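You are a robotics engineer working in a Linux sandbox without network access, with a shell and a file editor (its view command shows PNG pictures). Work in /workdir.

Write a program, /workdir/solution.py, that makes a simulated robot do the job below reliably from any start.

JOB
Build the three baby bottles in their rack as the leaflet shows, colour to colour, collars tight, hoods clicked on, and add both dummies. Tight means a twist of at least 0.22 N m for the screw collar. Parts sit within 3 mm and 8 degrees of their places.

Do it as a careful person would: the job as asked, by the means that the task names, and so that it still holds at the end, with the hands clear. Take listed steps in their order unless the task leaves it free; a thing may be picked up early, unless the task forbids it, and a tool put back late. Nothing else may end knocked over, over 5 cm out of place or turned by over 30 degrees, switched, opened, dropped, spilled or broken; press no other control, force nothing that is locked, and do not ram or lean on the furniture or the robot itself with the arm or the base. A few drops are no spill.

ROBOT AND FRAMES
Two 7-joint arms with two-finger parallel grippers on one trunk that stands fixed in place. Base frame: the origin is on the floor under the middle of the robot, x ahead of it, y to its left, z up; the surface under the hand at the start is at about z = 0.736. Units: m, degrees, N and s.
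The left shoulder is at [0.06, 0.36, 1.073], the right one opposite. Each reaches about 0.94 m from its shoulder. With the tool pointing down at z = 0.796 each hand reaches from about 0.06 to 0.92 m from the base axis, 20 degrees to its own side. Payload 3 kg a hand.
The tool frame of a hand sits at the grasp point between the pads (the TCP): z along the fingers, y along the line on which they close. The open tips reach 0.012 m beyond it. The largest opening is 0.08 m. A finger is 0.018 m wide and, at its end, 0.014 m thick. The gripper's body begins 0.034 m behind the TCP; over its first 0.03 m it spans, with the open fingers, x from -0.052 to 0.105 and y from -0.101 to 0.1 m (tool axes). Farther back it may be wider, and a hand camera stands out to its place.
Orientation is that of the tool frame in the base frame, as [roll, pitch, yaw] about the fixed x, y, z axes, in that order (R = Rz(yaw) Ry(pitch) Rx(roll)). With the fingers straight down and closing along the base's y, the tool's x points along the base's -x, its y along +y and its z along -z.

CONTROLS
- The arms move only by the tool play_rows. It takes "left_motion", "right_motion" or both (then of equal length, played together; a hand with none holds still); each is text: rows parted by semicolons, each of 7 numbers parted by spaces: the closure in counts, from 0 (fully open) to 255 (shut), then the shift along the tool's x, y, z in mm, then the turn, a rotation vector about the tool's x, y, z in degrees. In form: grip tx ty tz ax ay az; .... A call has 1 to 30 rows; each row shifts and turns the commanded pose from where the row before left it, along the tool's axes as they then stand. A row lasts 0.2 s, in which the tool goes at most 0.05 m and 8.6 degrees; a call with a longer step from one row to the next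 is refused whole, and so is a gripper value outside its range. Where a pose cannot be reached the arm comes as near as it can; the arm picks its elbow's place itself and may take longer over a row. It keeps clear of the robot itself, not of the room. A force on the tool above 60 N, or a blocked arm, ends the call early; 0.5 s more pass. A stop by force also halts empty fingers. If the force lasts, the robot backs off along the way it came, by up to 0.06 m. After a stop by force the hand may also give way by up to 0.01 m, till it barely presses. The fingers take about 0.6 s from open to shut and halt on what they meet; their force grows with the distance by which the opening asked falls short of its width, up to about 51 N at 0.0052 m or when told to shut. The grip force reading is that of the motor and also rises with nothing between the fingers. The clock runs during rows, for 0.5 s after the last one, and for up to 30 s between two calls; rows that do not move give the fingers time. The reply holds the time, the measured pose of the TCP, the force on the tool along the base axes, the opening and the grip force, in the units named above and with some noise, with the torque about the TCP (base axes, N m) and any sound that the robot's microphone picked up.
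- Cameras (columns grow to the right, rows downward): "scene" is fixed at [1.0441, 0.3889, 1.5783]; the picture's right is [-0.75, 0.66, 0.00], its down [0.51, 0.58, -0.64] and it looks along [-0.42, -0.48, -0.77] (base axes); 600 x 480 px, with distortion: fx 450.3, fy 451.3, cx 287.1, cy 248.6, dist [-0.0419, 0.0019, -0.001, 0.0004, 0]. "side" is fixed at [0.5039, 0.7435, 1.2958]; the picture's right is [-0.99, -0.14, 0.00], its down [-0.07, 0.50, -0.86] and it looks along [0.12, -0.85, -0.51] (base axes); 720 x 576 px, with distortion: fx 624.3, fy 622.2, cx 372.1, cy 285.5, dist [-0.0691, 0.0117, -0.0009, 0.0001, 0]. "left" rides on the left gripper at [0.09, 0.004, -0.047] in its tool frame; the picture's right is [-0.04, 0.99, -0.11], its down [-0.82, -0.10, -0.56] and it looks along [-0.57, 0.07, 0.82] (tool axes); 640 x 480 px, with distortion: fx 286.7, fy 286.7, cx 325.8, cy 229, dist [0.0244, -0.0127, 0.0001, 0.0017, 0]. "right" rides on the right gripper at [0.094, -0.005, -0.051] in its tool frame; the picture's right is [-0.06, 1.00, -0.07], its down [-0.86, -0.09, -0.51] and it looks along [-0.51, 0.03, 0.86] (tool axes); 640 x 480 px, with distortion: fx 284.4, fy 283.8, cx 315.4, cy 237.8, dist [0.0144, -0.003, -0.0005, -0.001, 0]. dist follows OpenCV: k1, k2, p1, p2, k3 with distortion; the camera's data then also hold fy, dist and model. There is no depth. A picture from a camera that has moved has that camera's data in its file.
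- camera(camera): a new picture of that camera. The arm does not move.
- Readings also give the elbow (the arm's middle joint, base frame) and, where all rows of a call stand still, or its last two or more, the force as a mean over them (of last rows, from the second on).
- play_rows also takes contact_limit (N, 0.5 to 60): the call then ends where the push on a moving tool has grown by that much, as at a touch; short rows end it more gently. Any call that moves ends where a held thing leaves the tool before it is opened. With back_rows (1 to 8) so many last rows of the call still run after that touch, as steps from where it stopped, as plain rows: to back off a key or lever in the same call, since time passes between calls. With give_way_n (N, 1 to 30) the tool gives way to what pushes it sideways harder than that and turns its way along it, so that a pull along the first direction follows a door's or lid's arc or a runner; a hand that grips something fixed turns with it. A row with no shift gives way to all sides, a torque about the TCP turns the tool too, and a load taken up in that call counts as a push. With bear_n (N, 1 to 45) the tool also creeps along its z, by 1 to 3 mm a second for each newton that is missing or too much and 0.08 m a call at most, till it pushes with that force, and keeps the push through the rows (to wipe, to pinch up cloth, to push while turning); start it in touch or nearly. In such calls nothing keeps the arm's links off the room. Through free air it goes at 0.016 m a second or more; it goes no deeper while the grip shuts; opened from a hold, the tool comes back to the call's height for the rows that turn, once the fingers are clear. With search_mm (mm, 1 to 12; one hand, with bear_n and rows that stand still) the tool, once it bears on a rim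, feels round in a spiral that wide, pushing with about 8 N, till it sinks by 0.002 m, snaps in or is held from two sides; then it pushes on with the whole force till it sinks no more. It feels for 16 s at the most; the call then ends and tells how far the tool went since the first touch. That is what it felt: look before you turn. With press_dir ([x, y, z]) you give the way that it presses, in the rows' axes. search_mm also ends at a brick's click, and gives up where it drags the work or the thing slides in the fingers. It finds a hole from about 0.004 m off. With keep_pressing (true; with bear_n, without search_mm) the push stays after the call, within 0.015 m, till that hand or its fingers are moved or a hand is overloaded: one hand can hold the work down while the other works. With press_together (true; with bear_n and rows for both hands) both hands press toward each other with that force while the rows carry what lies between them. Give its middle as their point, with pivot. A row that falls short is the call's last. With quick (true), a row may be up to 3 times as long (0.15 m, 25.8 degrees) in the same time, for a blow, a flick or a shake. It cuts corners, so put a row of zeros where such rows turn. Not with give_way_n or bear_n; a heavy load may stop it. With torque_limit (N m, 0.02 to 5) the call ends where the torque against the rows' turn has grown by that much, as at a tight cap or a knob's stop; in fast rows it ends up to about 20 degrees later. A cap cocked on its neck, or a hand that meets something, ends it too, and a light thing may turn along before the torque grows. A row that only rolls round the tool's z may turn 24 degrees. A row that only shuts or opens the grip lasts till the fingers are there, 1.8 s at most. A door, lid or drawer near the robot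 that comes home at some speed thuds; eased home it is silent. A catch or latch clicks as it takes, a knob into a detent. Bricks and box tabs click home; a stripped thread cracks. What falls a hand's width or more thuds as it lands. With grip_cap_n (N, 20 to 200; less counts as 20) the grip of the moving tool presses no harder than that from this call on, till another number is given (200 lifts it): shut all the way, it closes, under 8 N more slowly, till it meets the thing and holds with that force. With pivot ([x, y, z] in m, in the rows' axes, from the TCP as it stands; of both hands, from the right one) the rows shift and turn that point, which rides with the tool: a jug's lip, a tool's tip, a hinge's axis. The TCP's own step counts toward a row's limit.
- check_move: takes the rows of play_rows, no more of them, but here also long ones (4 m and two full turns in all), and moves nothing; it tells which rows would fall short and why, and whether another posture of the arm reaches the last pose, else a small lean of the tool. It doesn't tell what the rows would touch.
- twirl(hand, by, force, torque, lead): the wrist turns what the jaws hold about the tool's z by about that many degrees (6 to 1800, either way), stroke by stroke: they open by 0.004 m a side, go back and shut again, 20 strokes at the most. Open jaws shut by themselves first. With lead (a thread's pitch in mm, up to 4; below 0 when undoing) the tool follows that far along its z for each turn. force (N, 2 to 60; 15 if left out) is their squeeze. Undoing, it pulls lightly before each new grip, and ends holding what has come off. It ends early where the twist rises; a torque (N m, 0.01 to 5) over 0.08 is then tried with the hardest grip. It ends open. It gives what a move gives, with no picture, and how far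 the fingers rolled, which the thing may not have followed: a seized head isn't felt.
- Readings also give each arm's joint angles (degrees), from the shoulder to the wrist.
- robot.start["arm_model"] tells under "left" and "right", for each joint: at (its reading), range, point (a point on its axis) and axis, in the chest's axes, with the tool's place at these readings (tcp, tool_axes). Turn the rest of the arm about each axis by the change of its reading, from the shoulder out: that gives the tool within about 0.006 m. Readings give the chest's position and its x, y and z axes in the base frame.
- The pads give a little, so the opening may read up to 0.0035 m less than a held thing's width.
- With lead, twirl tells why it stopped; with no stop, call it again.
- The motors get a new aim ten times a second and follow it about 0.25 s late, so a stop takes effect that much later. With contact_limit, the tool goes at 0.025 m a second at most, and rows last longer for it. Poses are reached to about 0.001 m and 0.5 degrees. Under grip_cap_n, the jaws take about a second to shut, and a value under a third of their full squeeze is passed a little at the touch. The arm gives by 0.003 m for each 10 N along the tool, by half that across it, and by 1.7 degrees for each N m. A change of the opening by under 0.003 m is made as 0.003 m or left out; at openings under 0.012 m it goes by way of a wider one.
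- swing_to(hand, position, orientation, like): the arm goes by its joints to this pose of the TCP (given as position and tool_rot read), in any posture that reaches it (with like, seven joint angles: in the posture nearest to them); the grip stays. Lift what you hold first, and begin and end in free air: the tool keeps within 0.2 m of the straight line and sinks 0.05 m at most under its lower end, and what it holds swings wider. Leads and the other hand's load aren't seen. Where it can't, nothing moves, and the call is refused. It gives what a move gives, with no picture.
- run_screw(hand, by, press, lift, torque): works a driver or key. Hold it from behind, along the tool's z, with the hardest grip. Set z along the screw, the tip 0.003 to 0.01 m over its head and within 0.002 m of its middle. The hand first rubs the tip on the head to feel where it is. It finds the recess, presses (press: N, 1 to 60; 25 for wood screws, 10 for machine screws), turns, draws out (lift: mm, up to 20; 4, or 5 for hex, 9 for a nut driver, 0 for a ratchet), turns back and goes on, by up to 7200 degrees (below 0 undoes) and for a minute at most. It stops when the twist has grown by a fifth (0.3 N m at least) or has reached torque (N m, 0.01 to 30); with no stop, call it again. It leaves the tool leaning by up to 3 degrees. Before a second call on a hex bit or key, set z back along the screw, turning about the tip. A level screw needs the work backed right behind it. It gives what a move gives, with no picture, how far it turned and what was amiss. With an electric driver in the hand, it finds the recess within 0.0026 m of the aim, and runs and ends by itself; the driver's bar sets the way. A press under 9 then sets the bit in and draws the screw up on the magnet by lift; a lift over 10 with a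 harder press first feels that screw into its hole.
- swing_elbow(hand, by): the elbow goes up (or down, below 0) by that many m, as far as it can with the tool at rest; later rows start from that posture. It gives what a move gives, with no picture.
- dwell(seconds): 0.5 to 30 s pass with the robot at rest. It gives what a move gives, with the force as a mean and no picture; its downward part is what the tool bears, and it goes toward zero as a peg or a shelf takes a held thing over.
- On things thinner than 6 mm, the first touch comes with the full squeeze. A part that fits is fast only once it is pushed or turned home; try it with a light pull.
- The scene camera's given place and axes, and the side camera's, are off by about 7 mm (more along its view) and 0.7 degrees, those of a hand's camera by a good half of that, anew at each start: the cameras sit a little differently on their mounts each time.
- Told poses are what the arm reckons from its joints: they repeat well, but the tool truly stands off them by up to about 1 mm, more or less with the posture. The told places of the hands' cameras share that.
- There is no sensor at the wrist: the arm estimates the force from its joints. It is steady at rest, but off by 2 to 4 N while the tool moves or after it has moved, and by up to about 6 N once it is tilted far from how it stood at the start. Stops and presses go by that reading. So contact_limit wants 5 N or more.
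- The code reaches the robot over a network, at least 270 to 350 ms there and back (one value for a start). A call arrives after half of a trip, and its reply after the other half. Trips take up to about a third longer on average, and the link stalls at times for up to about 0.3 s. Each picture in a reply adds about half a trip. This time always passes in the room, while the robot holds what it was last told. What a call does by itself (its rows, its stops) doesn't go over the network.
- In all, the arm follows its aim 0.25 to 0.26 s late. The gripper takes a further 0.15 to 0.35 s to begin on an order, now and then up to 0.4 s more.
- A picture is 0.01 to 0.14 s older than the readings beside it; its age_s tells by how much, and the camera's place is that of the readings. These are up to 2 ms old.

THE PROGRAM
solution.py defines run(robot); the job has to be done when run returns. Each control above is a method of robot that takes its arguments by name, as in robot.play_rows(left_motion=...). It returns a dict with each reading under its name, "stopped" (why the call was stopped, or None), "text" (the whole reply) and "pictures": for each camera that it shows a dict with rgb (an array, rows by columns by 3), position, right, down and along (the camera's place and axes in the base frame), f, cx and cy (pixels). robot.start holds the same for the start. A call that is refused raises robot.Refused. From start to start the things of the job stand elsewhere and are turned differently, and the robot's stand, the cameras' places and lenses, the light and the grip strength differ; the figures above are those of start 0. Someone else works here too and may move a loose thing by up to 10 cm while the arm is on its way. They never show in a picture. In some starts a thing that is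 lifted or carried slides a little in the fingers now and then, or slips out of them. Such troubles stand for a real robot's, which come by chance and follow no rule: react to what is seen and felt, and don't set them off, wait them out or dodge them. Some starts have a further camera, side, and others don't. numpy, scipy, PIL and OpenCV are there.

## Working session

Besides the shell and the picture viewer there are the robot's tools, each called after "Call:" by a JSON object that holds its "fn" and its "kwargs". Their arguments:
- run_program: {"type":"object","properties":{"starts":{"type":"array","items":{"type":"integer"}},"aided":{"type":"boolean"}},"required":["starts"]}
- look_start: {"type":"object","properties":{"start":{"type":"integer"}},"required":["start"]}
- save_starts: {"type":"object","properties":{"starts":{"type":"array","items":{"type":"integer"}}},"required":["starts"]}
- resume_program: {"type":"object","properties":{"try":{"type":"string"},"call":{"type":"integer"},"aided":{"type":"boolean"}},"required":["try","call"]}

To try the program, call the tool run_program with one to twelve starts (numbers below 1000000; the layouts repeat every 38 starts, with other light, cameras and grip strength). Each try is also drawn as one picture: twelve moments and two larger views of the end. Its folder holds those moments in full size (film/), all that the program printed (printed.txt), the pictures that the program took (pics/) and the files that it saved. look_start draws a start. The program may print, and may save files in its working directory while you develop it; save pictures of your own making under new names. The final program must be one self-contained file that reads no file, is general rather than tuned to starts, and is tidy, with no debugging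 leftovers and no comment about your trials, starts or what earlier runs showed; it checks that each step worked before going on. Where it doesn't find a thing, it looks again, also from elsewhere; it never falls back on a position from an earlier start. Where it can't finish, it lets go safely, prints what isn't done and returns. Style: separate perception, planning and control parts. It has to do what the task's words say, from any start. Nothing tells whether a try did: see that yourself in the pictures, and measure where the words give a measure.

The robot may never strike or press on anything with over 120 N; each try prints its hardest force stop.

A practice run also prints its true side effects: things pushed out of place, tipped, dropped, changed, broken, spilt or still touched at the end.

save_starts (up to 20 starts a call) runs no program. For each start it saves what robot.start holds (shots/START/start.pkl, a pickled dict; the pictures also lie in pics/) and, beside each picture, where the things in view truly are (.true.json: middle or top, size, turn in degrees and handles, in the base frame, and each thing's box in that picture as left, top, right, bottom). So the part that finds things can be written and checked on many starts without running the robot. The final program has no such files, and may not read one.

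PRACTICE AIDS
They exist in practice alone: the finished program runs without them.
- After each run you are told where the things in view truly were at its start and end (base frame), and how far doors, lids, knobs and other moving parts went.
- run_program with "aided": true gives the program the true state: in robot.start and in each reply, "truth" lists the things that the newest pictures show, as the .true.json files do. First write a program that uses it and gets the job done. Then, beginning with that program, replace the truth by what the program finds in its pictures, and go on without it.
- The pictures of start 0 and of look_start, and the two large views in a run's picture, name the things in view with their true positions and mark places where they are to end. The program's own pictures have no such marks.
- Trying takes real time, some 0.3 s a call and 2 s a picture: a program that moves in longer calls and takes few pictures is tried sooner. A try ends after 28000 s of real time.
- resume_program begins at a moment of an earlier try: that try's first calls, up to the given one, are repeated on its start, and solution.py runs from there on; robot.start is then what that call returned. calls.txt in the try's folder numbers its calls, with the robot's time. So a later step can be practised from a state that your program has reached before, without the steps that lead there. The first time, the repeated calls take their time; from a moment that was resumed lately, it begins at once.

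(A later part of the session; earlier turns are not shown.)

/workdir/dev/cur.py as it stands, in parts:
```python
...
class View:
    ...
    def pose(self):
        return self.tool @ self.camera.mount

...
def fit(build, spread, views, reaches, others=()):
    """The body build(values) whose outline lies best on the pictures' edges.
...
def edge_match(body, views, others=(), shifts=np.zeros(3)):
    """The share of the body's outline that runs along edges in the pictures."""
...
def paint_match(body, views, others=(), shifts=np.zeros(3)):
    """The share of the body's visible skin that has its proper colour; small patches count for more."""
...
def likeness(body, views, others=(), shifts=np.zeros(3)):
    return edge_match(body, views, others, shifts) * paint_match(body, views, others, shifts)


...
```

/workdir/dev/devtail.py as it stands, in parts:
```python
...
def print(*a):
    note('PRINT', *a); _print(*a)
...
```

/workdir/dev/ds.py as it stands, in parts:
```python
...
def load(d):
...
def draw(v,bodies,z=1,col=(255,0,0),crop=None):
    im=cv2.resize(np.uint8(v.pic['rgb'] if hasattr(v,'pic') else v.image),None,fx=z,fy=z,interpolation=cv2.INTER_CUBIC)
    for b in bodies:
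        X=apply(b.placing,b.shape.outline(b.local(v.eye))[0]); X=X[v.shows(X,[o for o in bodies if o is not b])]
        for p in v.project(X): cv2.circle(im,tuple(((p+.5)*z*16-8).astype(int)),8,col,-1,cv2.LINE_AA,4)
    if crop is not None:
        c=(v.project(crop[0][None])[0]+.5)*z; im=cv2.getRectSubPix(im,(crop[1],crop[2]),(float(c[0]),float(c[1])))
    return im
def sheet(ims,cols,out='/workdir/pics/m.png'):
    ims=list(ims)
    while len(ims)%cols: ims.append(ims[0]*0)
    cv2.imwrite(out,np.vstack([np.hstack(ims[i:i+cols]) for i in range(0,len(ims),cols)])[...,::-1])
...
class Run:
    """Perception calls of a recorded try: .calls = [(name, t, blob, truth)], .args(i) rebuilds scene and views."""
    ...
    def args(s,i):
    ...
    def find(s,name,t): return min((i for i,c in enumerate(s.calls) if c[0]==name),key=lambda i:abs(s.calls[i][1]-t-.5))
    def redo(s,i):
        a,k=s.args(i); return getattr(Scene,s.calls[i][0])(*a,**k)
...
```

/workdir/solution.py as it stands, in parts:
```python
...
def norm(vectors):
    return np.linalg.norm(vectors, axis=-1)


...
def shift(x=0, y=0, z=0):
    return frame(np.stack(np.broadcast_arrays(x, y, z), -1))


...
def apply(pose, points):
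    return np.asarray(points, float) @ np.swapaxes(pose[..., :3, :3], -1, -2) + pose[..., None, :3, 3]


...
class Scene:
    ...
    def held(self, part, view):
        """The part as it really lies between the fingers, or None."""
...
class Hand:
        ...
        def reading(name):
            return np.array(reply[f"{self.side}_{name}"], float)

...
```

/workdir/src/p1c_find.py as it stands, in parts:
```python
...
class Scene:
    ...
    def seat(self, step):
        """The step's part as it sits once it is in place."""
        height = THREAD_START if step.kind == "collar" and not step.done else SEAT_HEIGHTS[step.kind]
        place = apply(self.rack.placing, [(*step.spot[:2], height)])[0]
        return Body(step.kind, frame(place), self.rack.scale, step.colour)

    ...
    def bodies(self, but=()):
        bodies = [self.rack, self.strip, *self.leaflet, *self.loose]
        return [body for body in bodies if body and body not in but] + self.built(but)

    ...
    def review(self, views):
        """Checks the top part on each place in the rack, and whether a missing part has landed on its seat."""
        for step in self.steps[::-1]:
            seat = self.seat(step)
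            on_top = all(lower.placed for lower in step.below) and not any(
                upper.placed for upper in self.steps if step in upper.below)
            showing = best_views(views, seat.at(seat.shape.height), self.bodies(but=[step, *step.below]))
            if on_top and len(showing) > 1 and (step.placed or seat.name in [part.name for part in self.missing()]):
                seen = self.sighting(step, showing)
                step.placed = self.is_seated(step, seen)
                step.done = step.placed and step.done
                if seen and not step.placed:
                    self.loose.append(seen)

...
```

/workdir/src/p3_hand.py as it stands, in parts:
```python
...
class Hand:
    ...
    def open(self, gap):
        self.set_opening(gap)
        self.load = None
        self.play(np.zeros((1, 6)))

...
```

```bash
cd /workdir && grep -v -E "found|  track .* 0\.[3-9][0-9]$" runs/019_start35/notes.txt | cut -c1-190 | head -75
```

```text
  44 rack [584.1 255.2 756.2] 0.97 0.49
  93 the bottle at the blue ring right 3.15 lean 0
 126  grip 32.4 33.9 [-0.8 -0.1 -0.7]
 131    >> stopped in row 10 (right hand): the held thing left the tool; the commanded pose is now the measured heard: thud
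 133 PRINT Setback with the bottle at the blue ring: the part slipped out of the fingers.
 147  SWING 1.75 [-30.1 -6.6 50.0 150.4 -23.1 19.8 -119.1]
 160  rack [-0.9 0.5 0.5 -0.0] 0.63
 160  sight blue bottle [0.1 -0.1 0.4] 0.32 0.05 
 206  rack [0.7 -0.1 -0.5 0.0] 0.49
 206  sight blue bottle [0.5 -0.5 -0.1] 0.87 0.01 
 206 the bottle at the blue ring right 50.2 lean -52
 217    >> None right hand out of reach, approached as far as the arm can: row 10 (row 10: the arm would meet the other arm; short by 0.015 m and 1.0 degrees)
 217  SWING 106.5 [61.2 23.5 13.2 112.2 -60.3 51.8 -62.7]
 226  grip 31.8 33.9 [0.4 0.8 -1.7]
 230    >> None right hand out of reach, approached as far as the arm can: row 1 (row 1: the arm would meet the other arm; short by 0.02 m and 0.0 degrees)
 231  SWING 286.8 [68.0 33.3 1.8 109.8 -62.6 42.0 -59.0]
 235  held blue bottle [3.9 2.6 -12.6] [-9.2 -3.5] 0.41 0.59 true[5.7 0.9 -4.5] t21
 235  rack [8.1 5.7 0.7 2.4] 0.13
 235 PRINT Setback with the bottle at the blue ring: its seat is not as it was.
 242    >> None right hand out of reach, approached as far as the arm can: row 26 (row 26: the arm would meet the other arm; short by 0.018 m and 0.0 degrees)
 243    >> None right hand out of reach, approached as far as the arm can: row 1 (row 1: the arm would meet the other arm; short by 0.019 m and 0.0 degrees)
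 243  SWING 130.6 [88.6 20.4 -15.2 114.0 -48.1 47.1 -69.4]
 245  held blue bottle [0.5 0.3 -0.4] [-0.2 -0.6] 0.60 0.62 true[6.3 0.3 -2.2] t112
 247    >> None right hand out of reach, approached as far as the arm can: row 1 (row 1: the arm would meet the other arm; short by 0.018 m and 0.0 degrees)
 247  SWING 40.3 [72.2 32.3 1.4 111.7 -63.2 44.4 -54.7]
 253  set down [-0.7 0.4 -1.7] [-1.6 0.2 -1.8]
 279  rack [2.7 1.8 0.0 3.1] 0.16
 279  rack [1.1 -0.8 0.4 1.0] 0.61
 279 the bottle at the blue ring right 51.8 lean -52
 298    >> None right hand out of reach, approached as far as the arm can: row 7 (row 7: the arm would meet the other arm; short by 0.028 m and 5.0 degrees)
 298  SWING 113.9 [61.5 21.9 11.4 113.3 -56.9 51.6 -61.3]
 312  rack [2.0 3.6 -0.2 0.0] 0.55
 312 the bottle at the blue ring right 47.3 lean -52
 320    >> None right hand out of reach, approached as far as the arm can: row 28 (row 28: the arm would meet the other arm; short by 0.003 m and 6.0 degrees)
 322    >> None right hand out of reach, approached as far as the arm can: row 1 (row 1: the arm would meet the other arm; short by 0.017 m and 0.0 degrees)
 322  SWING 104.5 [58.6 24.1 14.9 110.9 -51.2 52.6 -50.1]
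 336  rack [-0.2 0.7 -0.6 -0.1] 0.51
 336 the bottle at the blue ring right 46.9 lean -52
 342    >> None right hand out of reach, approached as far as the arm can: row 18 (row 18: the arm would meet the other arm; short by 0.003 m and 8.0 degrees)
 342  SWING 123.4 [66.8 22.1 6.9 113.0 -41.6 48.3 -26.9]
 357 the bottle at the blue ring right 46.3 lean -52
 363    >> None right hand out of reach, approached as far as the arm can: row 15 (row 15: the arm would meet the other arm; short by 0.003 m and 5.0 degrees)
 363  SWING 149.5 [70.6 21.4 3.8 113.4 -33.3 47.6 -8.9]
 368    >> None right hand out of reach, approached as far as the arm can: row 4 (row 4: the arm would meet the other arm; short by 0.003 m and 3.0 degrees)
 368  SWING 138.1 [70.8 17.9 4.5 113.2 -24.0 50.3 9.7]
 373    >> None right hand out of reach, approached as far as the arm can: row 6 (row 6: the arm would meet the other arm; short by 0.005 m and 6.0 degrees)
 373  SWING 101.8 [70.6 21.3 4.6 108.7 -5.8 57.4 36.5]
 380 the bottle at the green ring left 4.76 lean 0
 401  grip 31.8 33.9 [0.9 1.3 -1.4]
 407  held green bottle [-0.4 0.1 -0.1] [0.4 0.3] 0.53 0.53 true[1.0 0.2 0.4] t0
 407  rack [-1.0 -4.6 0.2 -0.1] 0.64
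 410  held green bottle [-0.0 0.1 0.2] [-0.1 0.1] 0.59 0.59 true[1.5 1.2 -0.1] t0
 410  rack [-0.3 0.1 -0.0 0.0] 0.62
 415  down [1.2 -0.4 1.2] [-1.7 1.4 3.8] 31.8 
 419  rack [0.3 0.1 0.1 0.0] 0.42
 419  sight green bottle [0.7 -0.2 0.9] 0.12 0.58 true[-0.7 1.6 -0.1] t0
 419 the bottle at the yellow ring left 19.6 lean 15
 432  grip 32.1 33.9 [-0.2 0.6 -1.2]
 438  held yellow bottle [-0.3 0.3 0.4] [0.2 0.2] 0.55 0.62 true[1.5 0.9 0.5] t0
 438  rack [0.6 0.2 0.1 0.1] 0.62
 440  held yellow bottle [-0.1 -0.0 0.2] [-0.0 0.0] 0.60 0.67 true[0.4 0.3 -0.4] t0
 440  rack [0.1 -0.1 0.0 0.0] 0.64
 444  down [0.6 -0.2 0.8] [0.0 1.6 -1.6] 31.8 
 447  rack [-0.1 0.2 0.1 -0.1] 0.47
 447  sight yellow bottle [0.3 -0.1 0.2] 0.57 0.30 true[0.1 0.7 0.4] t0
 447 the vent at the green ring left 0.16 lean 0
 458  grip 11.7 12.2 [-0.9 0.6 -1.3]
 463  held vent [-0.3 0.8 0.7] [0.6 -0.2] 0.50 0.50 true[0.4 0.6 0.3] t1
 463  rack [-0.9 -0.3 0.1 -0.1] 0.56
 463  aim bottle [-0.9 0.5 -0.0] 0.54 0.56 true[2.2 0.7 -0.5] t0
 463  sight green bottle [0.7 -0.0 0.8] 0.07 0.54 true[-0.8 1.7 -0.3] t0
 467  held vent [-0.0 0.0 0.0] [-0.0 0.0] 0.52 0.52 true[0.8 0.8 0.4] t1
 467  rack [0.0 -0.1 -0.0 -0.0] 0.60
 467  aim bottle [-1.0 0.5 -0.0] 0.59 0.60 true[2.2 0.6 -0.5] t0
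 472  down [-0.1 0.4 0.7] [0.3 0.5 -0.2] 11.7 
```

```bash
cd /workdir/dev && cat > q1.py <<'E'
import pickle,sys,numpy as np
st,rec=pickle.load(open('/workdir/runs/%s/rec.pkl'%sys.argv[1],'rb'))
t0,t1=map(float,sys.argv[2:4])
for i,(n,k,r) in enumerate(rec):
    if r and n!='camera' and t0<=r['time_s']<=t1:
        s='left' if 'left_motion' in k or k.get('hand')=='left' else 'right'
        m=k.get(s+'_motion','')
        rows=np.array([[float(x) for x in q.split()] for q in m.split(';')]) if m else np.zeros((1,7))
        print(i,'%.0f'%r['time_s'],n[:4],len(rows),int(rows[0,0]),rows[:,1:].sum(0).round(1).tolist(),{a[:5]:b for a,b in k.items() if 'motion' not in a and a not in('press_dir','hand')},'|',(np.array(r[s+'_position'])*1000).round(1).tolist(),r[s+'_force'],r[s+'_ft_torque'],round(r[s+'_finger_gap']*1000,1),r[s+'_grasp_force'],str(r['stopped'] or '')[:40])
        if len(sys.argv)>4: print(r['text'])
E
python3 q1.py 019_start25 955 1024; python3 q1.py 019_start0 408 430
```

```text
454 956 play 1 77 [0.0, 0.0, 0.0, 0.0, 0.0, 0.0] {} | [684.3, 272.4, 865.7] [0.1, 0.2, 0.1] [0.05, -0.07, 0.01] 56.0 0.1 
455 957 play 1 77 [0.0, 0.0, -12.0, 0.0, 0.0, 0.0] {} | [684.4, 272.6, 869.2] [-0.4, -0.4, -0.9] [0.11, -0.09, -0.01] 56.0 0.0 
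456 960 play 9 77 [0.0, 0.0, 0.0, 0.0, 0.0, -180.0] {} | [684.0, 272.7, 869.5] [-0.5, 1.0, -0.6] [-0.07, -0.18, -0.03] 56.0 0.1 
457 961 play 1 77 [-0.2, 0.3, 3.3, 0.2, -0.3, -0.1] {} | [684.0, 273.0, 866.2] [-1.7, -1.1, -0.6] [0.06, -0.3, 0.1] 56.0 0.0 
458 963 play 1 255 [0.0, 0.0, 0.0, 0.0, 0.0, 0.0] {'grip_': 200} | [684.1, 273.3, 866.0] [-1.6, -1.1, -0.6] [0.07, -0.29, 0.11] 41.2 60.7 
459 965 play 5 255 [0.0, 0.0, 0.0, 0.0, 0.0, 0.0] {'bear_': 18} | [685.5, 272.6, 866.0] [-7.8, 0.2, 17.9] [0.03, -0.07, 0.13] 41.2 60.5 
460 968 play 9 255 [0.0, 0.0, 0.0, 0.0, 0.0, 180.0] {'bear_': 18} | [684.6, 272.9, 865.0] [-6.7, 2.4, 19.5] [0.04, 0.16, 0.05] 41.2 60.7 
461 970 play 1 77 [0.0, 0.0, 0.0, 0.0, 0.0, 0.0] {} | [684.6, 272.8, 864.0] [-0.1, 1.0, -0.7] [-0.09, 0.05, -0.12] 56.0 0.0 
462 971 play 1 77 [0.0, 0.0, -12.0, 0.0, 0.0, 0.0] {} | [684.7, 273.0, 867.3] [-0.3, 0.3, -1.9] [0.01, 0.0, -0.08] 56.0 0.0 
463 973 play 9 77 [0.0, 0.0, 0.0, 0.0, 0.0, -180.0] {} | [684.9, 273.4, 868.1] [-0.5, -0.7, -1.3] [0.01, -0.04, -0.06] 56.0 0.1 
464 974 play 1 77 [0.4, -0.6, 2.3, -0.3, 0.3, -0.1] {} | [683.7, 272.7, 865.4] [-0.4, 0.4, -1.1] [-0.05, -0.05, -0.02] 56.0 0.1 
465 975 play 1 77 [-0.5, 0.5, -0.4, 0.3, -0.3, -0.0] {} | [684.4, 273.1, 865.2] [-0.2, 0.6, -0.7] [-0.02, -0.06, 0.0] 56.0 0.2 
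466 977 play 1 255 [0.0, 0.0, 0.0, 0.0, 0.0, 0.0] {'grip_': 200} | [684.4, 273.1, 865.3] [-0.4, 0.6, -1.4] [-0.06, -0.12, -0.04] 40.9 61.5 
467 979 play 5 255 [0.0, 0.0, 0.0, 0.0, 0.0, 0.0] {'bear_': 40} | [687.2, 272.5, 865.2] [-11.9, 2.9, 39.2] [-0.17, 0.12, 0.08] 40.9 60.3 
468 980 play 2 255 [2.9, -0.4, -0.0, 0.0, 0.0, 0.0] {'bear_': 40} | [685.9, 272.8, 865.0] [-5.7, 1.8, 37.8] [-0.05, -0.05, -0.04] 40.9 60.8 
469 982 play 2 255 [1.3, -0.2, -0.0, 0.0, 0.0, 0.0] {'bear_': 40} | [685.3, 273.0, 864.8] [-3.7, 1.9, 39.8] [-0.08, -0.01, -0.03] 40.9 60.7 
470 983 play 2 255 [0.9, 0.0, -0.0, 0.0, 0.0, 0.0] {'bear_': 40} | [685.3, 273.0, 864.8] [-2.2, 1.3, 39.6] [-0.04, 0.0, -0.05] 40.9 60.8 
471 985 play 9 255 [0.0, 0.0, 0.0, 0.0, 0.0, 30.0] {'bear_': 40} | [684.9, 272.8, 864.4] [-3.7, -0.3, 40.5] [-0.2, 0.15, 0.25] 41.2 61.3 
472 988 play 1 77 [0.0, 0.0, 0.0, 0.0, 0.0, 0.0] {} | [685.6, 273.2, 864.5] [-1.2, 0.0, -1.4] [0.03, -0.16, -0.08] 56.0 0.0 
473 989 play 1 77 [-0.5, 0.4, -28.0, 0.0, 0.0, 0.0] {} | [679.9, 274.2, 868.7] [0.4, -0.4, -3.0] [0.11, 0.01, -0.05] 56.0 0.1 
474 990 play 2 77 [0.0, 0.0, 0.0, 0.0, 0.0, -30.0] {} | [679.9, 274.4, 868.8] [-0.2, 0.2, -1.2] [0.01, -0.08, 0.0] 56.0 0.1 
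475 991 play 1 77 [-4.7, 0.1, 3.0, -0.1, 0.1, 0.2] {} | [684.1, 272.6, 866.1] [-1.2, 0.6, 0.2] [-0.03, -0.19, -0.02] 56.0 0.1 
476 992 play 1 77 [-0.1, 0.4, 0.3, -0.1, 0.1, -0.5] {} | [684.1, 272.7, 866.1] [-1.8, 0.4, -0.3] [0.0, -0.27, -0.02] 56.0 0.0 
477 994 play 1 255 [0.0, 0.0, 0.0, 0.0, 0.0, 0.0] {'grip_': 200} | [684.9, 273.1, 865.2] [-1.6, -0.1, -0.8] [-0.06, -0.22, -0.01] 40.9 61.4 
478 996 play 5 255 [0.0, 0.0, 0.0, 0.0, 0.0, 0.0] {'bear_': 40} | [687.4, 272.8, 864.8] [-11.2, 2.7, 38.5] [-0.11, -0.03, 0.05] 40.9 60.6 
479 997 play 2 255 [4.2, -0.6, -0.1, 0.0, 0.0, 0.0] {'bear_': 40} | [685.5, 273.4, 864.6] [-3.9, 1.6, 36.7] [-0.24, -0.01, -0.06] 40.9 60.7 
480 998 play 2 255 [2.4, -0.3, -0.1, 0.0, 0.0, 0.0] {'bear_': 40} | [685.2, 273.4, 864.6] [1.0, 2.1, 39.0] [-0.22, -0.01, -0.06] 40.9 61.1 
481 1000 play 2 255 [1.3, 0.3, -0.0, 0.0, 0.0, 0.0] {'bear_': 40} | [685.1, 273.5, 864.6] [2.9, -0.1, 40.2] [-0.25, 0.04, -0.01] 40.9 60.6 
482 1002 play 9 255 [0.0, 0.0, 0.0, 0.0, 0.0, 30.0] {'bear_': 40} | [684.1, 273.3, 864.2] [1.7, -2.7, 41.0] [-0.16, 0.05, 0.32] 41.2 61.3 
483 1005 play 1 77 [0.0, 0.0, 0.0, 0.0, 0.0, 0.0] {} | [685.2, 273.9, 864.5] [-0.4, -0.1, -1.6] [-0.02, -0.11, -0.04] 56.0 0.0 
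484 1006 play 1 77 [-0.5, 0.4, -28.0, 0.0, 0.0, 0.0] {} | [678.3, 275.3, 867.1] [0.4, -0.2, -1.7] [-0.01, -0.03, -0.03] 56.0 0.1 
485 1007 play 2 77 [0.0, 0.0, 0.0, 0.0, 0.0, -30.0] {} | [677.8, 275.1, 867.1] [0.0, 0.6, -1.1] [-0.13, -0.11, 0.04] 56.0 0.0 
486 1008 play 1 77 [-6.9, 0.1, 1.3, 0.4, -0.1, 0.5] {} | [683.9, 272.9, 866.5] [-1.4, 0.7, -0.7] [-0.15, -0.23, -0.01] 56.0 0.0 
487 1009 play 1 77 [-0.4, 0.2, 0.7, -0.1, -0.1, -0.4] {} | [685.2, 272.6, 865.4] [-1.1, 1.6, -0.6] [-0.29, -0.19, -0.02] 56.0 0.1 
488 1010 play 1 77 [0.9, 0.0, -0.4, -0.1, -0.1, 0.2] {} | [683.7, 272.9, 865.7] [-0.7, -0.8, -0.6] [0.0, -0.06, -0.05] 56.0 0.1 
489 1012 play 1 255 [0.0, 0.0, 0.0, 0.0, 0.0, 0.0] {'grip_': 200} | [683.7, 272.9, 865.7] [-1.1, -0.7, -0.2] [-0.02, -0.11, -0.05] 40.9 61.1 
490 1014 play 5 255 [0.0, 0.0, 0.0, 0.0, 0.0, 0.0] {'bear_': 40} | [687.3, 272.4, 865.5] [-8.7, 2.0, 38.8] [-0.02, -0.04, -0.04] 40.9 60.7 
491 1015 play 2 255 [5.1, -0.9, -0.1, 0.0, 0.0, 0.0] {'bear_': 40} | [684.9, 273.6, 864.9] [-0.1, -1.0, 36.7] [0.03, -0.08, 0.0] 40.9 60.6 
492 1017 play 2 255 [2.9, -0.9, -0.1, 0.0, 0.0, 0.0] {'bear_': 40} | [683.9, 273.3, 864.9] [8.2, -0.2, 37.7] [0.01, -0.13, 0.0] 40.9 60.6 
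493 1018 play 2 255 [1.0, -0.0, -0.0, 0.0, 0.0, 0.0] {'bear_': 40} | [683.8, 273.3, 864.8] [5.6, 0.5, 42.0] [-0.1, -0.12, -0.01] 40.9 60.1 
494 1021 play 9 255 [0.0, 0.0, 0.0, 0.0, 0.0, 30.0] {'bear_': 40} | [682.6, 273.2, 864.3] [4.9, 0.3, 41.7] [-0.2, 0.04, 0.29] 41.2 61.0 
495 1023 play 1 77 [0.0, 0.0, 0.0, 0.0, 0.0, 0.0] {} | [683.4, 273.0, 864.2] [-1.1, 0.4, 0.3] [-0.03, -0.18, -0.02] 56.0 0.1 
213 408 play 3 255 [-6.3, -0.5, 20.5, -0.1, -0.1, -0.0] {} | [786.9, 30.3, 894.5] [-0.1, 1.2, 0.5] [-0.11, -0.03, 0.03] 17.5 18.9 
214 410 play 1 255 [1.0, 0.0, 0.0, -0.1, -0.1, -0.0] {} | [788.3, 31.9, 894.9] [0.3, 0.3, 1.4] [-0.19, 0.03, -0.03] 17.5 18.8 
215 411 play 1 255 [-1.1, 0.5, 0.0, 0.0, 0.4, -0.0] {} | [788.0, 30.4, 894.1] [3.2, -2.1, -1.6] [0.16, 0.34, 0.03] 17.5 18.8 
217 412 play 1 255 [-0.1, -0.8, -0.2, 0.3, 1.2, 0.1] {} | [786.9, 30.5, 894.3] [-0.3, 0.7, -1.4] [-0.11, -0.06, -0.08] 17.5 19.4 
218 414 play 1 255 [0.6, -0.0, 0.2, 0.2, 0.2, -0.0] {} | [787.6, 31.1, 894.5] [-1.3, -1.0, -1.2] [0.14, -0.08, 0.05] 17.5 19.6 
219 416 play 9 255 [-7.3, 0.1, 25.9, 0.1, -0.2, -0.0] {'conta': 7} | [787.0, 30.1, 878.9] [0.9, 0.2, 0.5] [-0.02, -0.02, -0.07] 17.5 18.9 stopped in row 8 (left hand): the force 
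220 417 play 3 255 [0.0, 0.0, 0.0, 0.0, 0.0, 0.0] {} | [787.1, 30.2, 878.8] [0.7, 0.3, 1.9] [-0.04, -0.04, -0.08] 17.5 19.0 
221 418 play 1 255 [-0.0, -0.4, -2.1, 0.1, -0.2, -0.0] {} | [786.3, 31.0, 880.7] [0.1, 1.7, -0.6] [-0.16, -0.06, -0.15] 17.5 19.0 
222 420 play 5 255 [-3.2, 0.8, 12.7, 0.1, -0.2, -0.0] {'conta': 11} | [786.9, 30.7, 877.5] [0.4, 2.1, -1.4] [-0.24, -0.07, -0.07] 23.0 26.3 stopped in row 4 (left hand): the force 
223 422 play 3 255 [0.0, 0.0, 0.0, 0.0, 0.0, 0.0] {} | [786.4, 30.4, 877.2] [0.1, 0.2, 0.4] [-0.09, -0.09, -0.01] 24.0 23.9 
224 423 play 1 255 [0.4, 0.2, -2.0, 0.1, -0.1, -0.0] {} | [786.0, 30.1, 879.2] [0.6, 2.3, -1.4] [-0.31, -0.02, -0.2] 24.0 24.1 
225 424 play 4 255 [8.1, 0.1, -33.9, 0.1, -0.1, -0.0] {} | [787.1, 30.3, 914.4] [1.3, 0.0, -1.8] [0.07, 0.0, -0.27] 24.0 23.7 
227 426 play 2 255 [2.8, -0.4, -0.8, -2.9, -10.9, -0.5] {} | [789.3, 31.9, 916.3] [0.6, 0.8, -2.1] [-0.28, 0.07, -0.2] 24.0 24.5 
228 428 play 3 255 [-0.5, -1.4, 20.5, 0.3, -0.3, 0.3] {} | [788.0, 32.2, 895.0] [0.3, 3.2, 0.8] [-0.32, 0.0, 0.06] 24.0 24.4 
229 430 play 1 255 [0.8, 0.6, -0.7, -0.3, -0.3, -0.2] {} | [789.2, 32.8, 896.2] [1.1, -0.4, -1.0] [-0.05, 0.16, -0.03] 24.0 24.1 
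```

```bash
cd /workdir
cat > dev/x1.py <<'E'
import numpy as np
from scipy.spatial.transform import Rotation as R
def run(robot):
    s='left' if robot.start['left_grasp_force']>30 else 'right'
    st=dict(robot.start); P=lambda r:1000*np.array(r[s+'_position']); M=lambda r:R.from_euler('xyz',r[s+'_tool_rot'],degrees=True).as_matrix()
    p0=P(st); M0=M(st)
    def truth():
        T=robot.camera(camera='scene')['truth']+robot.camera(camera=s)['truth']
        rack=[t for t in T if 'rack' in t['name']][0]
        return rack,{t['name'].split()[1]:t for t in T if np.linalg.norm(1000*np.array(t['centre'][:2])-p0[:2])<25 and 'rack' not in t['name']}
    rack,S=truth(); yaw=np.radians(rack['yaw']); ax=np.array([np.cos(yaw),np.sin(yaw),0])
    print(rack['size'],rack['yaw'])
    if rack['size'][0]<rack['size'][1]: ax=np.array([-ax[1],ax[0],0])
    if ax@(1000*np.array(rack['centre'])-p0)<0: ax=-ax
    r0=1000*np.array(rack['centre']); c0=1000*np.array(S['bottle']['centre']); arm=(p0-c0)*[1,1,0]
    cur=[st]
    def play(rows,g=255,**k):
        r=robot.play_rows(**{s+'_motion':'; '.join('%d '%g+' '.join('%.3f'%v for v in q) for q in rows)},**k); cur[0]=r; return r
    def bear(shift,ang,n=2,F=45):
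        m=M(cur[0]); own=np.r_[(R.from_rotvec([0,0,-ang/n],degrees=True).apply(arm)-arm)@M0,np.array([0,0,-ang/n])@M0]
        return play([own+np.r_[shift@m/n,0,0,0]]*n,bear_n=F,press_dir=(-m[2]).round(3).tolist())
    def show(tag,r,t=True):
        x=''
        if t:
            rack,S=truth(); x='rack %s %d rel %s b %d tilt %d'%((1000*np.array(rack['centre'])-r0).round().astype(int),rack['yaw'],(S['bottle']['yaw']-S['collar']['yaw'])%360 if 'collar' in S else '',S['bottle']['yaw'],S['bottle']['tilt'])
        f=np.array(r[s+'_force']); print(tag,'d %.1f f %.0f %.0f %.0f tz %.2f'%((P(r)-p0)@ax,-f@ax,np.cross(ax,f)[2],f[2],r[s+'_ft_torque'][2]),x,r['stopped'] or '',*[l for l in r['text'].split('\n') if l.startswith('heard')])
    show('rest',st,False); show('bear',bear(np.zeros(3),0,5))
    for i in range(12):
        f=np.array(cur[0][s+'_force'])*[1,1,0]; side=f-ax*(f@ax)
        r=bear(ax*2+0.2*side,6); show(i,r,i%2)
        if abs(r[s+'_ft_torque'][2])>1.0: break
    r=bear(-ax*2*(i+1),0,6); show('back',r)
    r=play([np.zeros(6)],g=70); show('open',r)
E
cp dev/x1.py solution.py
python3 - <<'E'
import pickle
for s in (0,25,35,20):
    st,rec=pickle.load(open(f'/workdir/runs/019_start{s}/rec.pkl','rb'))
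    print(s,[(i+1,round(rec[i][2]['time_s'])) for i in range(len(rec)-1) if rec[i][1].get('grip_cap_n')==200 and rec[i+1][1].get('bear_n')==40][::3])
E
sed -n 466,469p runs/019_start25/calls.txt | cut -c1-150
```

```text
0 [(510, 953), (589, 1102)]
25 [(467, 977), (557, 1154)]
35 [(329, 704), (407, 852)]
20 [(349, 676), (428, 839)]
466 975.4 s play_rows
467 977.0 s play_rows
468 978.9 s play_rows
469 980.2 s play_rows
```

Call:
{"fn": "resume_program", "kwargs": {"try": "019_start25", "call": 467, "aided": true}}

```text
start 25: the program ran to its end; ended at 1010 s after 35 calls; force stops 0; side effects: baby teat0 is still touched; picture: runs/020_start25/film.png
truly, at the start (base frame, m): bottle rack middle [0.593, 0.279, 0.764], turned -171.0 degrees; baby bottle middle [0.454, 0.373, 0.798], turned -25.0 degrees; air vent middle [0.573, -0.028, 0.776], turned 36.0 degrees; bottle teat middle [0.52, 0.64, 0.765], turned 19.0 degrees; baby bottle middle [0.559, 0.573, 0.798], turned 110.0 degrees; air vent middle [0.81, 0.177, 0.776], turned -65.0 degrees; bottle teat middle [0.664, 0.514, 0.765], turned 174.0 degrees; baby bottle middle [0.795, 0.575, 0.798], turned -92.0 degrees; air vent middle [0.819, -0.242, 0.776], turned -54.0 degrees; bottle teat middle [0.541, 0.375, 0.765], turned 143.0 degrees; baby dummy middle [0.873, 0.095, 0.768], turned 94.0 degrees; baby dummy middle [0.757, -0.159, 0.768], turned 56.0 degrees; screw collar middle [0.589, -0.181, 0.759], turned 118.0 degrees; bottle hood middle [0.732, -0.089, 0.766], turned -37.0 degrees; screw collar middle [0.845, -0.31, 0.759], turned 172.0 degrees; bottle hood middle [0.66, -0.133, 0.766], turned 144.0 degrees
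truly, at the end (base frame, m): bottle rack middle [0.594, 0.279, 0.764], turned -171.0 degrees; baby bottle middle [0.685, 0.273, 0.805], turned 168.0 degrees; air vent middle [0.569, -0.022, 0.758], turned 36.0 degrees; bottle teat middle [0.601, 0.279, 0.879], turned -22.0 degrees; baby bottle middle [0.599, 0.266, 0.808], turned 78.0 degrees; air vent middle [0.685, 0.273, 0.842], turned 149.0 degrees; bottle teat middle [0.685, 0.273, 0.878], turned -13.0 degrees; baby bottle middle [0.51, 0.245, 0.805], turned -122.0 degrees; air vent middle [0.6, 0.272, 0.844], turned -34.0 degrees; bottle teat middle [0.541, 0.375, 0.765], turned 143.0 degrees; baby dummy middle [0.873, 0.095, 0.768], turned 94.0 degrees; baby dummy middle [0.757, -0.159, 0.768], turned 56.0 degrees; screw collar middle [0.685, 0.273, 0.857], turned 104.0 degrees; bottle hood middle [0.732, -0.089, 0.766], turned -37.0 degrees; screw collar middle [0.845, -0.31, 0.759], turned 172.0 degrees; bottle hood middle [0.66, -0.133, 0.766], turned 144.0 degrees
[0.249, 0.119, 0.035] -171.0
rest d 0.0 f -0 -1 -1 tz -0.04  
bear d -2.8 f -11 -3 44 tz 0.00 rack [0 0 0] -171 rel 63.0 b -121 tilt 1 
0 d -1.7 f -9 -3 43 tz 0.29  
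1 d -1.2 f -7 -3 45 tz 0.32 rack [1 0 0] -171 rel 64.0 b -131 tilt 0 
2 d -0.6 f -1 1 43 tz 0.28  
3 d -0.0 f 4 2 43 tz 0.21 rack [1 0 0] -171 rel 63.0 b -144 tilt 0 
4 d 1.4 f 6 1 44 tz 0.30  
5 d 2.5 f 12 -1 45 tz 0.41 rack [1 0 0] -171 rel 64.0 b -155 tilt 1 
6 d 3.7 f 13 3 44 tz 0.31  
7 d 5.3 f 12 0 44 tz 0.39 rack [1 0 0] -171 rel 64.0 b -167 tilt 2 
8 d 6.4 f 17 -1 45 tz 0.44  
9 d 7.7 f 18 2 45 tz 0.28 rack [0 0 0] -171 rel 64.0 b -179 tilt 3 
10 d 8.6 f 21 1 41 tz 0.43  
11 d 9.9 f 24 1 44 tz 0.35 rack [0 0 0] -171 rel 64.0 b 169 tilt 4 
back d 0.9 f -17 -3 51 tz -0.13 rack [0 0 0] -171 rel 64.0 b 168 tilt 0 
open d -0.9 f -1 0 -1 tz -0.03 rack [1 0 0] -171 rel 64.0 b 168 tilt 0
```

Call:
{"fn": "resume_program", "kwargs": {"try": "019_start20", "call": 349, "aided": true}}

```text
start 20: the program ran to its end; ended at 738 s after 35 calls; force stops 0; side effects: baby teat0 is still touched; baby teat1 is still touched; picture: runs/021_start20/film.png
truly, at the start (base frame, m): bottle rack middle [0.793, 0.134, 0.754], turned 103.0 degrees; baby bottle middle [0.586, 0.224, 0.791], turned 18.0 degrees; air vent middle [0.68, -0.202, 0.767], turned -72.0 degrees; bottle teat middle [0.559, 0.086, 0.755], turned -101.0 degrees; baby bottle middle [0.655, 0.087, 0.791], turned -167.0 degrees; air vent middle [0.951, -0.258, 0.767], turned 72.0 degrees; bottle teat middle [0.693, 0.315, 0.755], turned 80.0 degrees; baby bottle middle [0.691, 0.511, 0.791], turned -68.0 degrees; air vent middle [0.873, -0.041, 0.767], turned -114.0 degrees; bottle teat middle [0.494, 0.42, 0.755], turned -161.0 degrees; baby dummy middle [0.792, -0.437, 0.758], turned -166.0 degrees; baby dummy middle [0.917, -0.373, 0.758], turned -4.0 degrees; screw collar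 middle [0.651, -0.065, 0.748], turned 13.0 degrees; bottle hood middle [0.748, -0.193, 0.756], turned -153.0 degrees; screw collar middle [0.64, -0.275, 0.748], turned 96.0 degrees; bottle hood middle [0.726, -0.069, 0.756], turned 98.0 degrees
truly, at the end (base frame, m): bottle rack middle [0.795, 0.134, 0.754], turned 103.0 degrees; baby bottle middle [0.797, 0.038, 0.799], turned 166.0 degrees; air vent middle [0.784, 0.128, 0.85], turned -60.0 degrees; bottle teat middle [0.811, 0.132, 0.882], turned -82.0 degrees; baby bottle middle [0.78, 0.129, 0.802], turned -156.0 degrees; air vent middle [0.951, -0.258, 0.767], turned 72.0 degrees; bottle teat middle [0.801, 0.038, 0.875], turned -140.0 degrees; baby bottle middle [0.751, 0.221, 0.798], turned -88.0 degrees; air vent middle [0.799, 0.038, 0.838], turned -150.0 degrees; bottle teat middle [0.494, 0.42, 0.755], turned -161.0 degrees; baby dummy middle [0.792, -0.437, 0.758], turned -166.0 degrees; baby dummy middle [0.917, -0.373, 0.758], turned -4.0 degrees; screw collar middle [0.799, 0.038, 0.855], turned -176.0 degrees; bottle hood middle [0.748, -0.193, 0.756], turned -153.0 degrees; screw collar middle [0.64, -0.275, 0.748], turned 96.0 degrees; bottle hood middle [0.726, -0.069, 0.756], turned 98.0 degrees
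[0.268, 0.128, 0.038] 103.0
rest d 0.0 f -7 4 36 tz -0.13  
bear d -0.2 f -10 8 44 tz 0.03 rack [0 0 0] 103 rel 348.0 b -110 tilt 1 
0 d 1.4 f -8 6 45 tz 0.28  
1 d 1.3 f 1 -2 42 tz 0.17 rack [0 0 0] 103 rel 348.0 b -122 tilt 0 
2 d 1.9 f 3 -0 45 tz 0.23  
3 d 3.1 f 6 -1 45 tz 0.27 rack [0 0 0] 103 rel 348.0 b -134 tilt 0 
4 d 3.4 f 8 0 42 tz 0.28  
5 d 3.4 f 12 -0 44 tz 0.20 rack [0 0 0] 103 rel 348.0 b -146 tilt 0 
6 d 4.3 f 14 1 43 tz 0.25  
7 d 5.4 f 18 -2 44 tz 0.33 rack [0 0 0] 103 rel 348.0 b -158 tilt 1 
8 d 6.3 f 20 -1 43 tz 0.43  
9 d 11.0 f 16 -0 44 tz 0.24 rack [0 0 0] 103 rel 348.0 b -170 tilt 4 
10 d 13.9 f 15 1 44 tz 0.23  
11 d 15.3 f 15 10 42 tz 0.91 rack [0 0 0] 103 rel 345.0 b 173 tilt 7 
back d 4.5 f -12 6 44 tz -0.01 rack [0 0 0] 103 rel 343.0 b 167 tilt 1 
open d 3.5 f -1 0 3 tz -0.07 rack [1 0 0] 103 rel 342.0 b 166 tilt 2
```

```bash
cd /workdir
cd dev && export OMP_NUM_THREADS=1 OPENBLAS_NUM_THREADS=1 && cat > q2.py <<'E'
from ds import *
ims=[]
for s,t in ((0,343),(0,589),(25,816),(35,528),(20,470),(20,501)):
    R=Run('019_start%d'%s); i=R.find('held',t); (sc,part,v),_=R.args(i); seen=R.redo(i)
    ims+=[draw(v,[part],3,col=(0,0,255),crop=(part.centre,400,400))]
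    print(s,part.squash,v.gap,part.scale)
sheet(ims,3)
E
python3 q2.py
```

```text
0 0.8303253008572096 17.3 0.9940644040892214
0 0.7983897123627014 17.3 0.9940644040892214
25 0.7502619745933821 17.1 0.9732050335543831
35 0.7578574417123088 16.5 0.9634512904023268
20 0.7401934965574753 17.8 1.0454151886072918
20 0.7401934965574753 17.6 1.0454151886072918
```

View /workdir/pics/m.png

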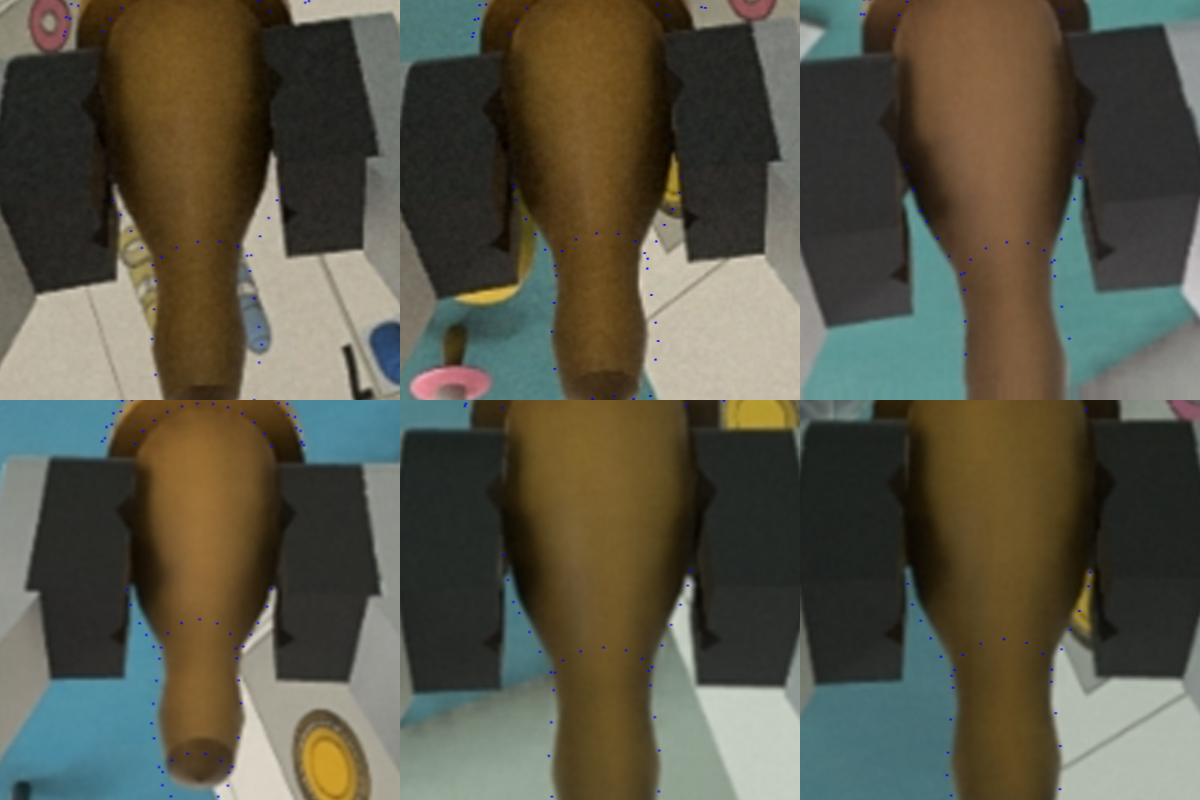

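```bash
cd /workdir/dev && export OMP_NUM_THREADS=1 OPENBLAS_NUM_THREADS=1 && cat > q3.py <<'E'
from ds import *
@dataclass(eq=False)
class B2(Body):
    s3: object=None
    @property
    def stretch(self): return self.scale*self.s3
for s,t in ((0,343),(0,482),(0,550),(0,589),(0,665),(25,816),(25,858),(35,528),(35,561),(20,470),(20,501)):
    R=Run('019_start%d'%s); i=R.find('held',t); (sc,part,v),_=R.args(i)
    q=v.gap/25.2/part.scale
    def build(x):
        s3=np.array([1+x[0],q+x[1],1+x[2]])
        return B2('teat',part.pose@shift(0,x[3],-x[2]*12),part.scale,part.colour,1,s3)
    b=fit(build,[.2,.2,.2,2],[v],(3,2.5,1.5,.8,.4,.4))
    print(s,t,'gap/w %.3f'%q,b.s3.round(3).tolist(),(b.s3[1]*25.2*part.scale-v.gap).round(2),edge_match(b,[v]).round(2),paint_match(b,[v]).round(2))
E
python3 q3.py
```

```text
0 343 gap/w 0.691 [1.105, 0.716, 0.932] 0.63 0.58 0.8
0 482 gap/w 0.691 [1.1, 0.714, 0.947] 0.59 0.51 0.79
0 550 gap/w 0.691 [1.09, 0.714, 1.011] 0.57 0.49 0.76
0 589 gap/w 0.691 [1.108, 0.716, 0.921] 0.64 0.55 0.76
0 665 gap/w 0.679 [1.06, 0.716, 0.938] 0.93 0.58 0.74
25 816 gap/w 0.697 [0.954, 0.718, 1.057] 0.51 0.58 0.97
25 858 gap/w 0.697 [0.955, 0.725, 1.053] 0.68 0.58 0.98
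35 528 gap/w 0.680 [1.086, 0.72, 0.947] 0.98 0.56 0.95
35 561 gap/w 0.704 [1.114, 0.724, 0.911] 0.48 0.52 0.93
20 470 gap/w 0.676 [1.067, 0.714, 0.946] 1.02 0.58 0.93
20 501 gap/w 0.668 [1.091, 0.712, 0.937] 1.15 0.58 0.9
```

```bash
cd /workdir && grep -v -E "found|  track .* 0\.[3-9][0-9]$" runs/019_start25/notes.txt | cut -c1-160 | sed -n '24,50p'; grep -c PRINT runs/019_start25/notes.txt; grep -E "set down|found vent|>>" runs/019_start25/notes.txt | cut -c1-200; cd dev; export OMP_NUM_THREADS=1 OPENBLAS_NUM_THREADS=1; cat > q2.py <<'E'
from ds import *
R=Run('019_start25'); ims=[]
for i,c in enumerate(R.calls):
    if c[0]=='sighting' and 190<c[1]<500:
        a,k=R.args(i); sc,step,V=a[:3]
        if len(a)>3 and len(ims)<3:
            b=sc.seat(step); o=[*sc.bodies(but=[step]),*a[3]]
            if likeness(b,V,o)<.2: print(c[1],edge_match(b,V,o),paint_match(b,V,o)); ims.append(draw(V[0],[b],2,crop=(b.centre,400,300)))
sheet(ims,3)
E
python3 q2.py
```

```text
 188  held yellow bottle [0.0 -0.0 0.0] [-0.0 -0.0] 0.56 0.66 true[1.3 0.5 0.6] t0
 188  rack [-0.1 -0.2 0.2 -0.0] 0.57
 192  down [0.4 -0.4 0.6] [-1.5 -0.1 2.2] 32.5 
 195  rack [0.2 0.0 0.1 0.0] 0.46
 195  sight yellow bottle [-0.1 -0.4 0.4] 0.17 0.26 true[-0.3 0.8 -0.9] t0
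 195 the vent at the blue ring left 0.15 lean 0
 207  grip 11.8 12.4 [-0.1 0.4 0.4]
 212  held vent [-0.2 0.1 0.0] [0.4 -1.0] 0.50 0.50 true[-0.4 0.1 1.3] t0
 212  rack [-0.2 0.3 -0.4 0.0] 0.57
 212  aim bottle [-0.4 -0.1 -0.0] 0.16 0.64 true[1.2 0.4 0.2] t0
 212  sight blue bottle [0.1 -0.1 0.0] 0.41 0.16 true[-0.6 0.8 -0.2] t0
 212 PRINT Setback with the vent at the blue ring: its seat is not as it was.
 216  held vent [-0.1 -0.2 0.1] [0.2 0.4] 0.54 0.55 true[0.7 -0.2 1.3] t1
 223  set down [-0.4 -0.1 0.1] [-0.4 -0.7 6.0]
 227  track vent [-0.2 -2.7 0.1] 0.16 0.00
 231  SWING 0.94 [-6.6 60.6 54.3 67.2 -29.5 82.9 -119.5]
 240  SWING 0.93 [93.3 15.3 -46.5 134.3 -10.4 21.8 58.2]
 261  rack [-0.1 -0.0 -0.4 -0.0] 0.59
 261  sight yellow bottle [-0.5 0.3 2.2] 0.34 0.27 true[-0.3 0.4 -2.0] t0
 261  sight green bottle [-0.1 1.0 1.9] 0.12 0.39 true[-0.1 0.2 -1.7] t0
 261  sight blue bottle [-0.3 0.3 1.9] 0.15 0.37 true[-0.3 0.4 -1.7] t0
 261 the vent at the blue ring left 0.14 lean 0
 272  grip 11.8 12.4 [0.5 -1.4 -0.3]
 276  held vent [-0.3 -0.1 -0.4] [0.6 -0.1] 0.51 0.51 true[-0.1 -0.4 1.7] t0
 276  rack [-0.0 0.0 0.1 0.1] 0.57
 276  aim bottle [-0.5 -0.1 -0.0] 0.17 0.63 true[1.4 0.2 -0.1] t0
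 276  sight blue bottle [0.1 -0.1 0.3] 0.35 0.16 true[-0.7 0.8 -0.1] t0
9
  92 found vent [573.2 -28.5 778.0] 0.00 0.59
  92 found vent [810.3 176.9 777.6] 0.00 0.52
  92 found vent [819.3 -241.9 778.0] 0.00 0.49
 223  set down [-0.4 -0.1 0.1] [-0.4 -0.7 6.0]
 248 found vent [573.0 -26.7 759.6] 75.1 0.44
 286  set down [0.3 -0.4 0.3] [-0.8 0.0 4.0]
 336  set down [0.8 0.1 0.3] [-0.7 -1.6 4.0]
 476  set down [-0.1 0.6 -0.3] [0.4 -0.8 2.2]
 495 found vent [566.3 -24.8 759.6] 74.8 0.49
 543  set down [0.6 -0.1 0.2] [0.5 -0.1 1.4]
 602  set down [-0.1 0.0 0.1] [0.6 0.8 0.2]
 661  set down [-0.5 -0.0 0.2] [-0.5 0.3 2.9]
 719  set down [-0.2 -1.1 0.2] [-1.7 1.1 5.5]
 776  set down [1.0 0.3 -0.5] [-0.1 1.0 3.7]
1261    >> None heard: snap
1332    >> stopped in row 5 (left hand): the force on the tool changed by as much as was asked; the commanded p heard: snap
212.5 0.6273583449127682 0.26604938198268346
276.1 0.5967139424939937 0.2601679158366253
325.8 0.5909526015130462 0.20947743214564973
```

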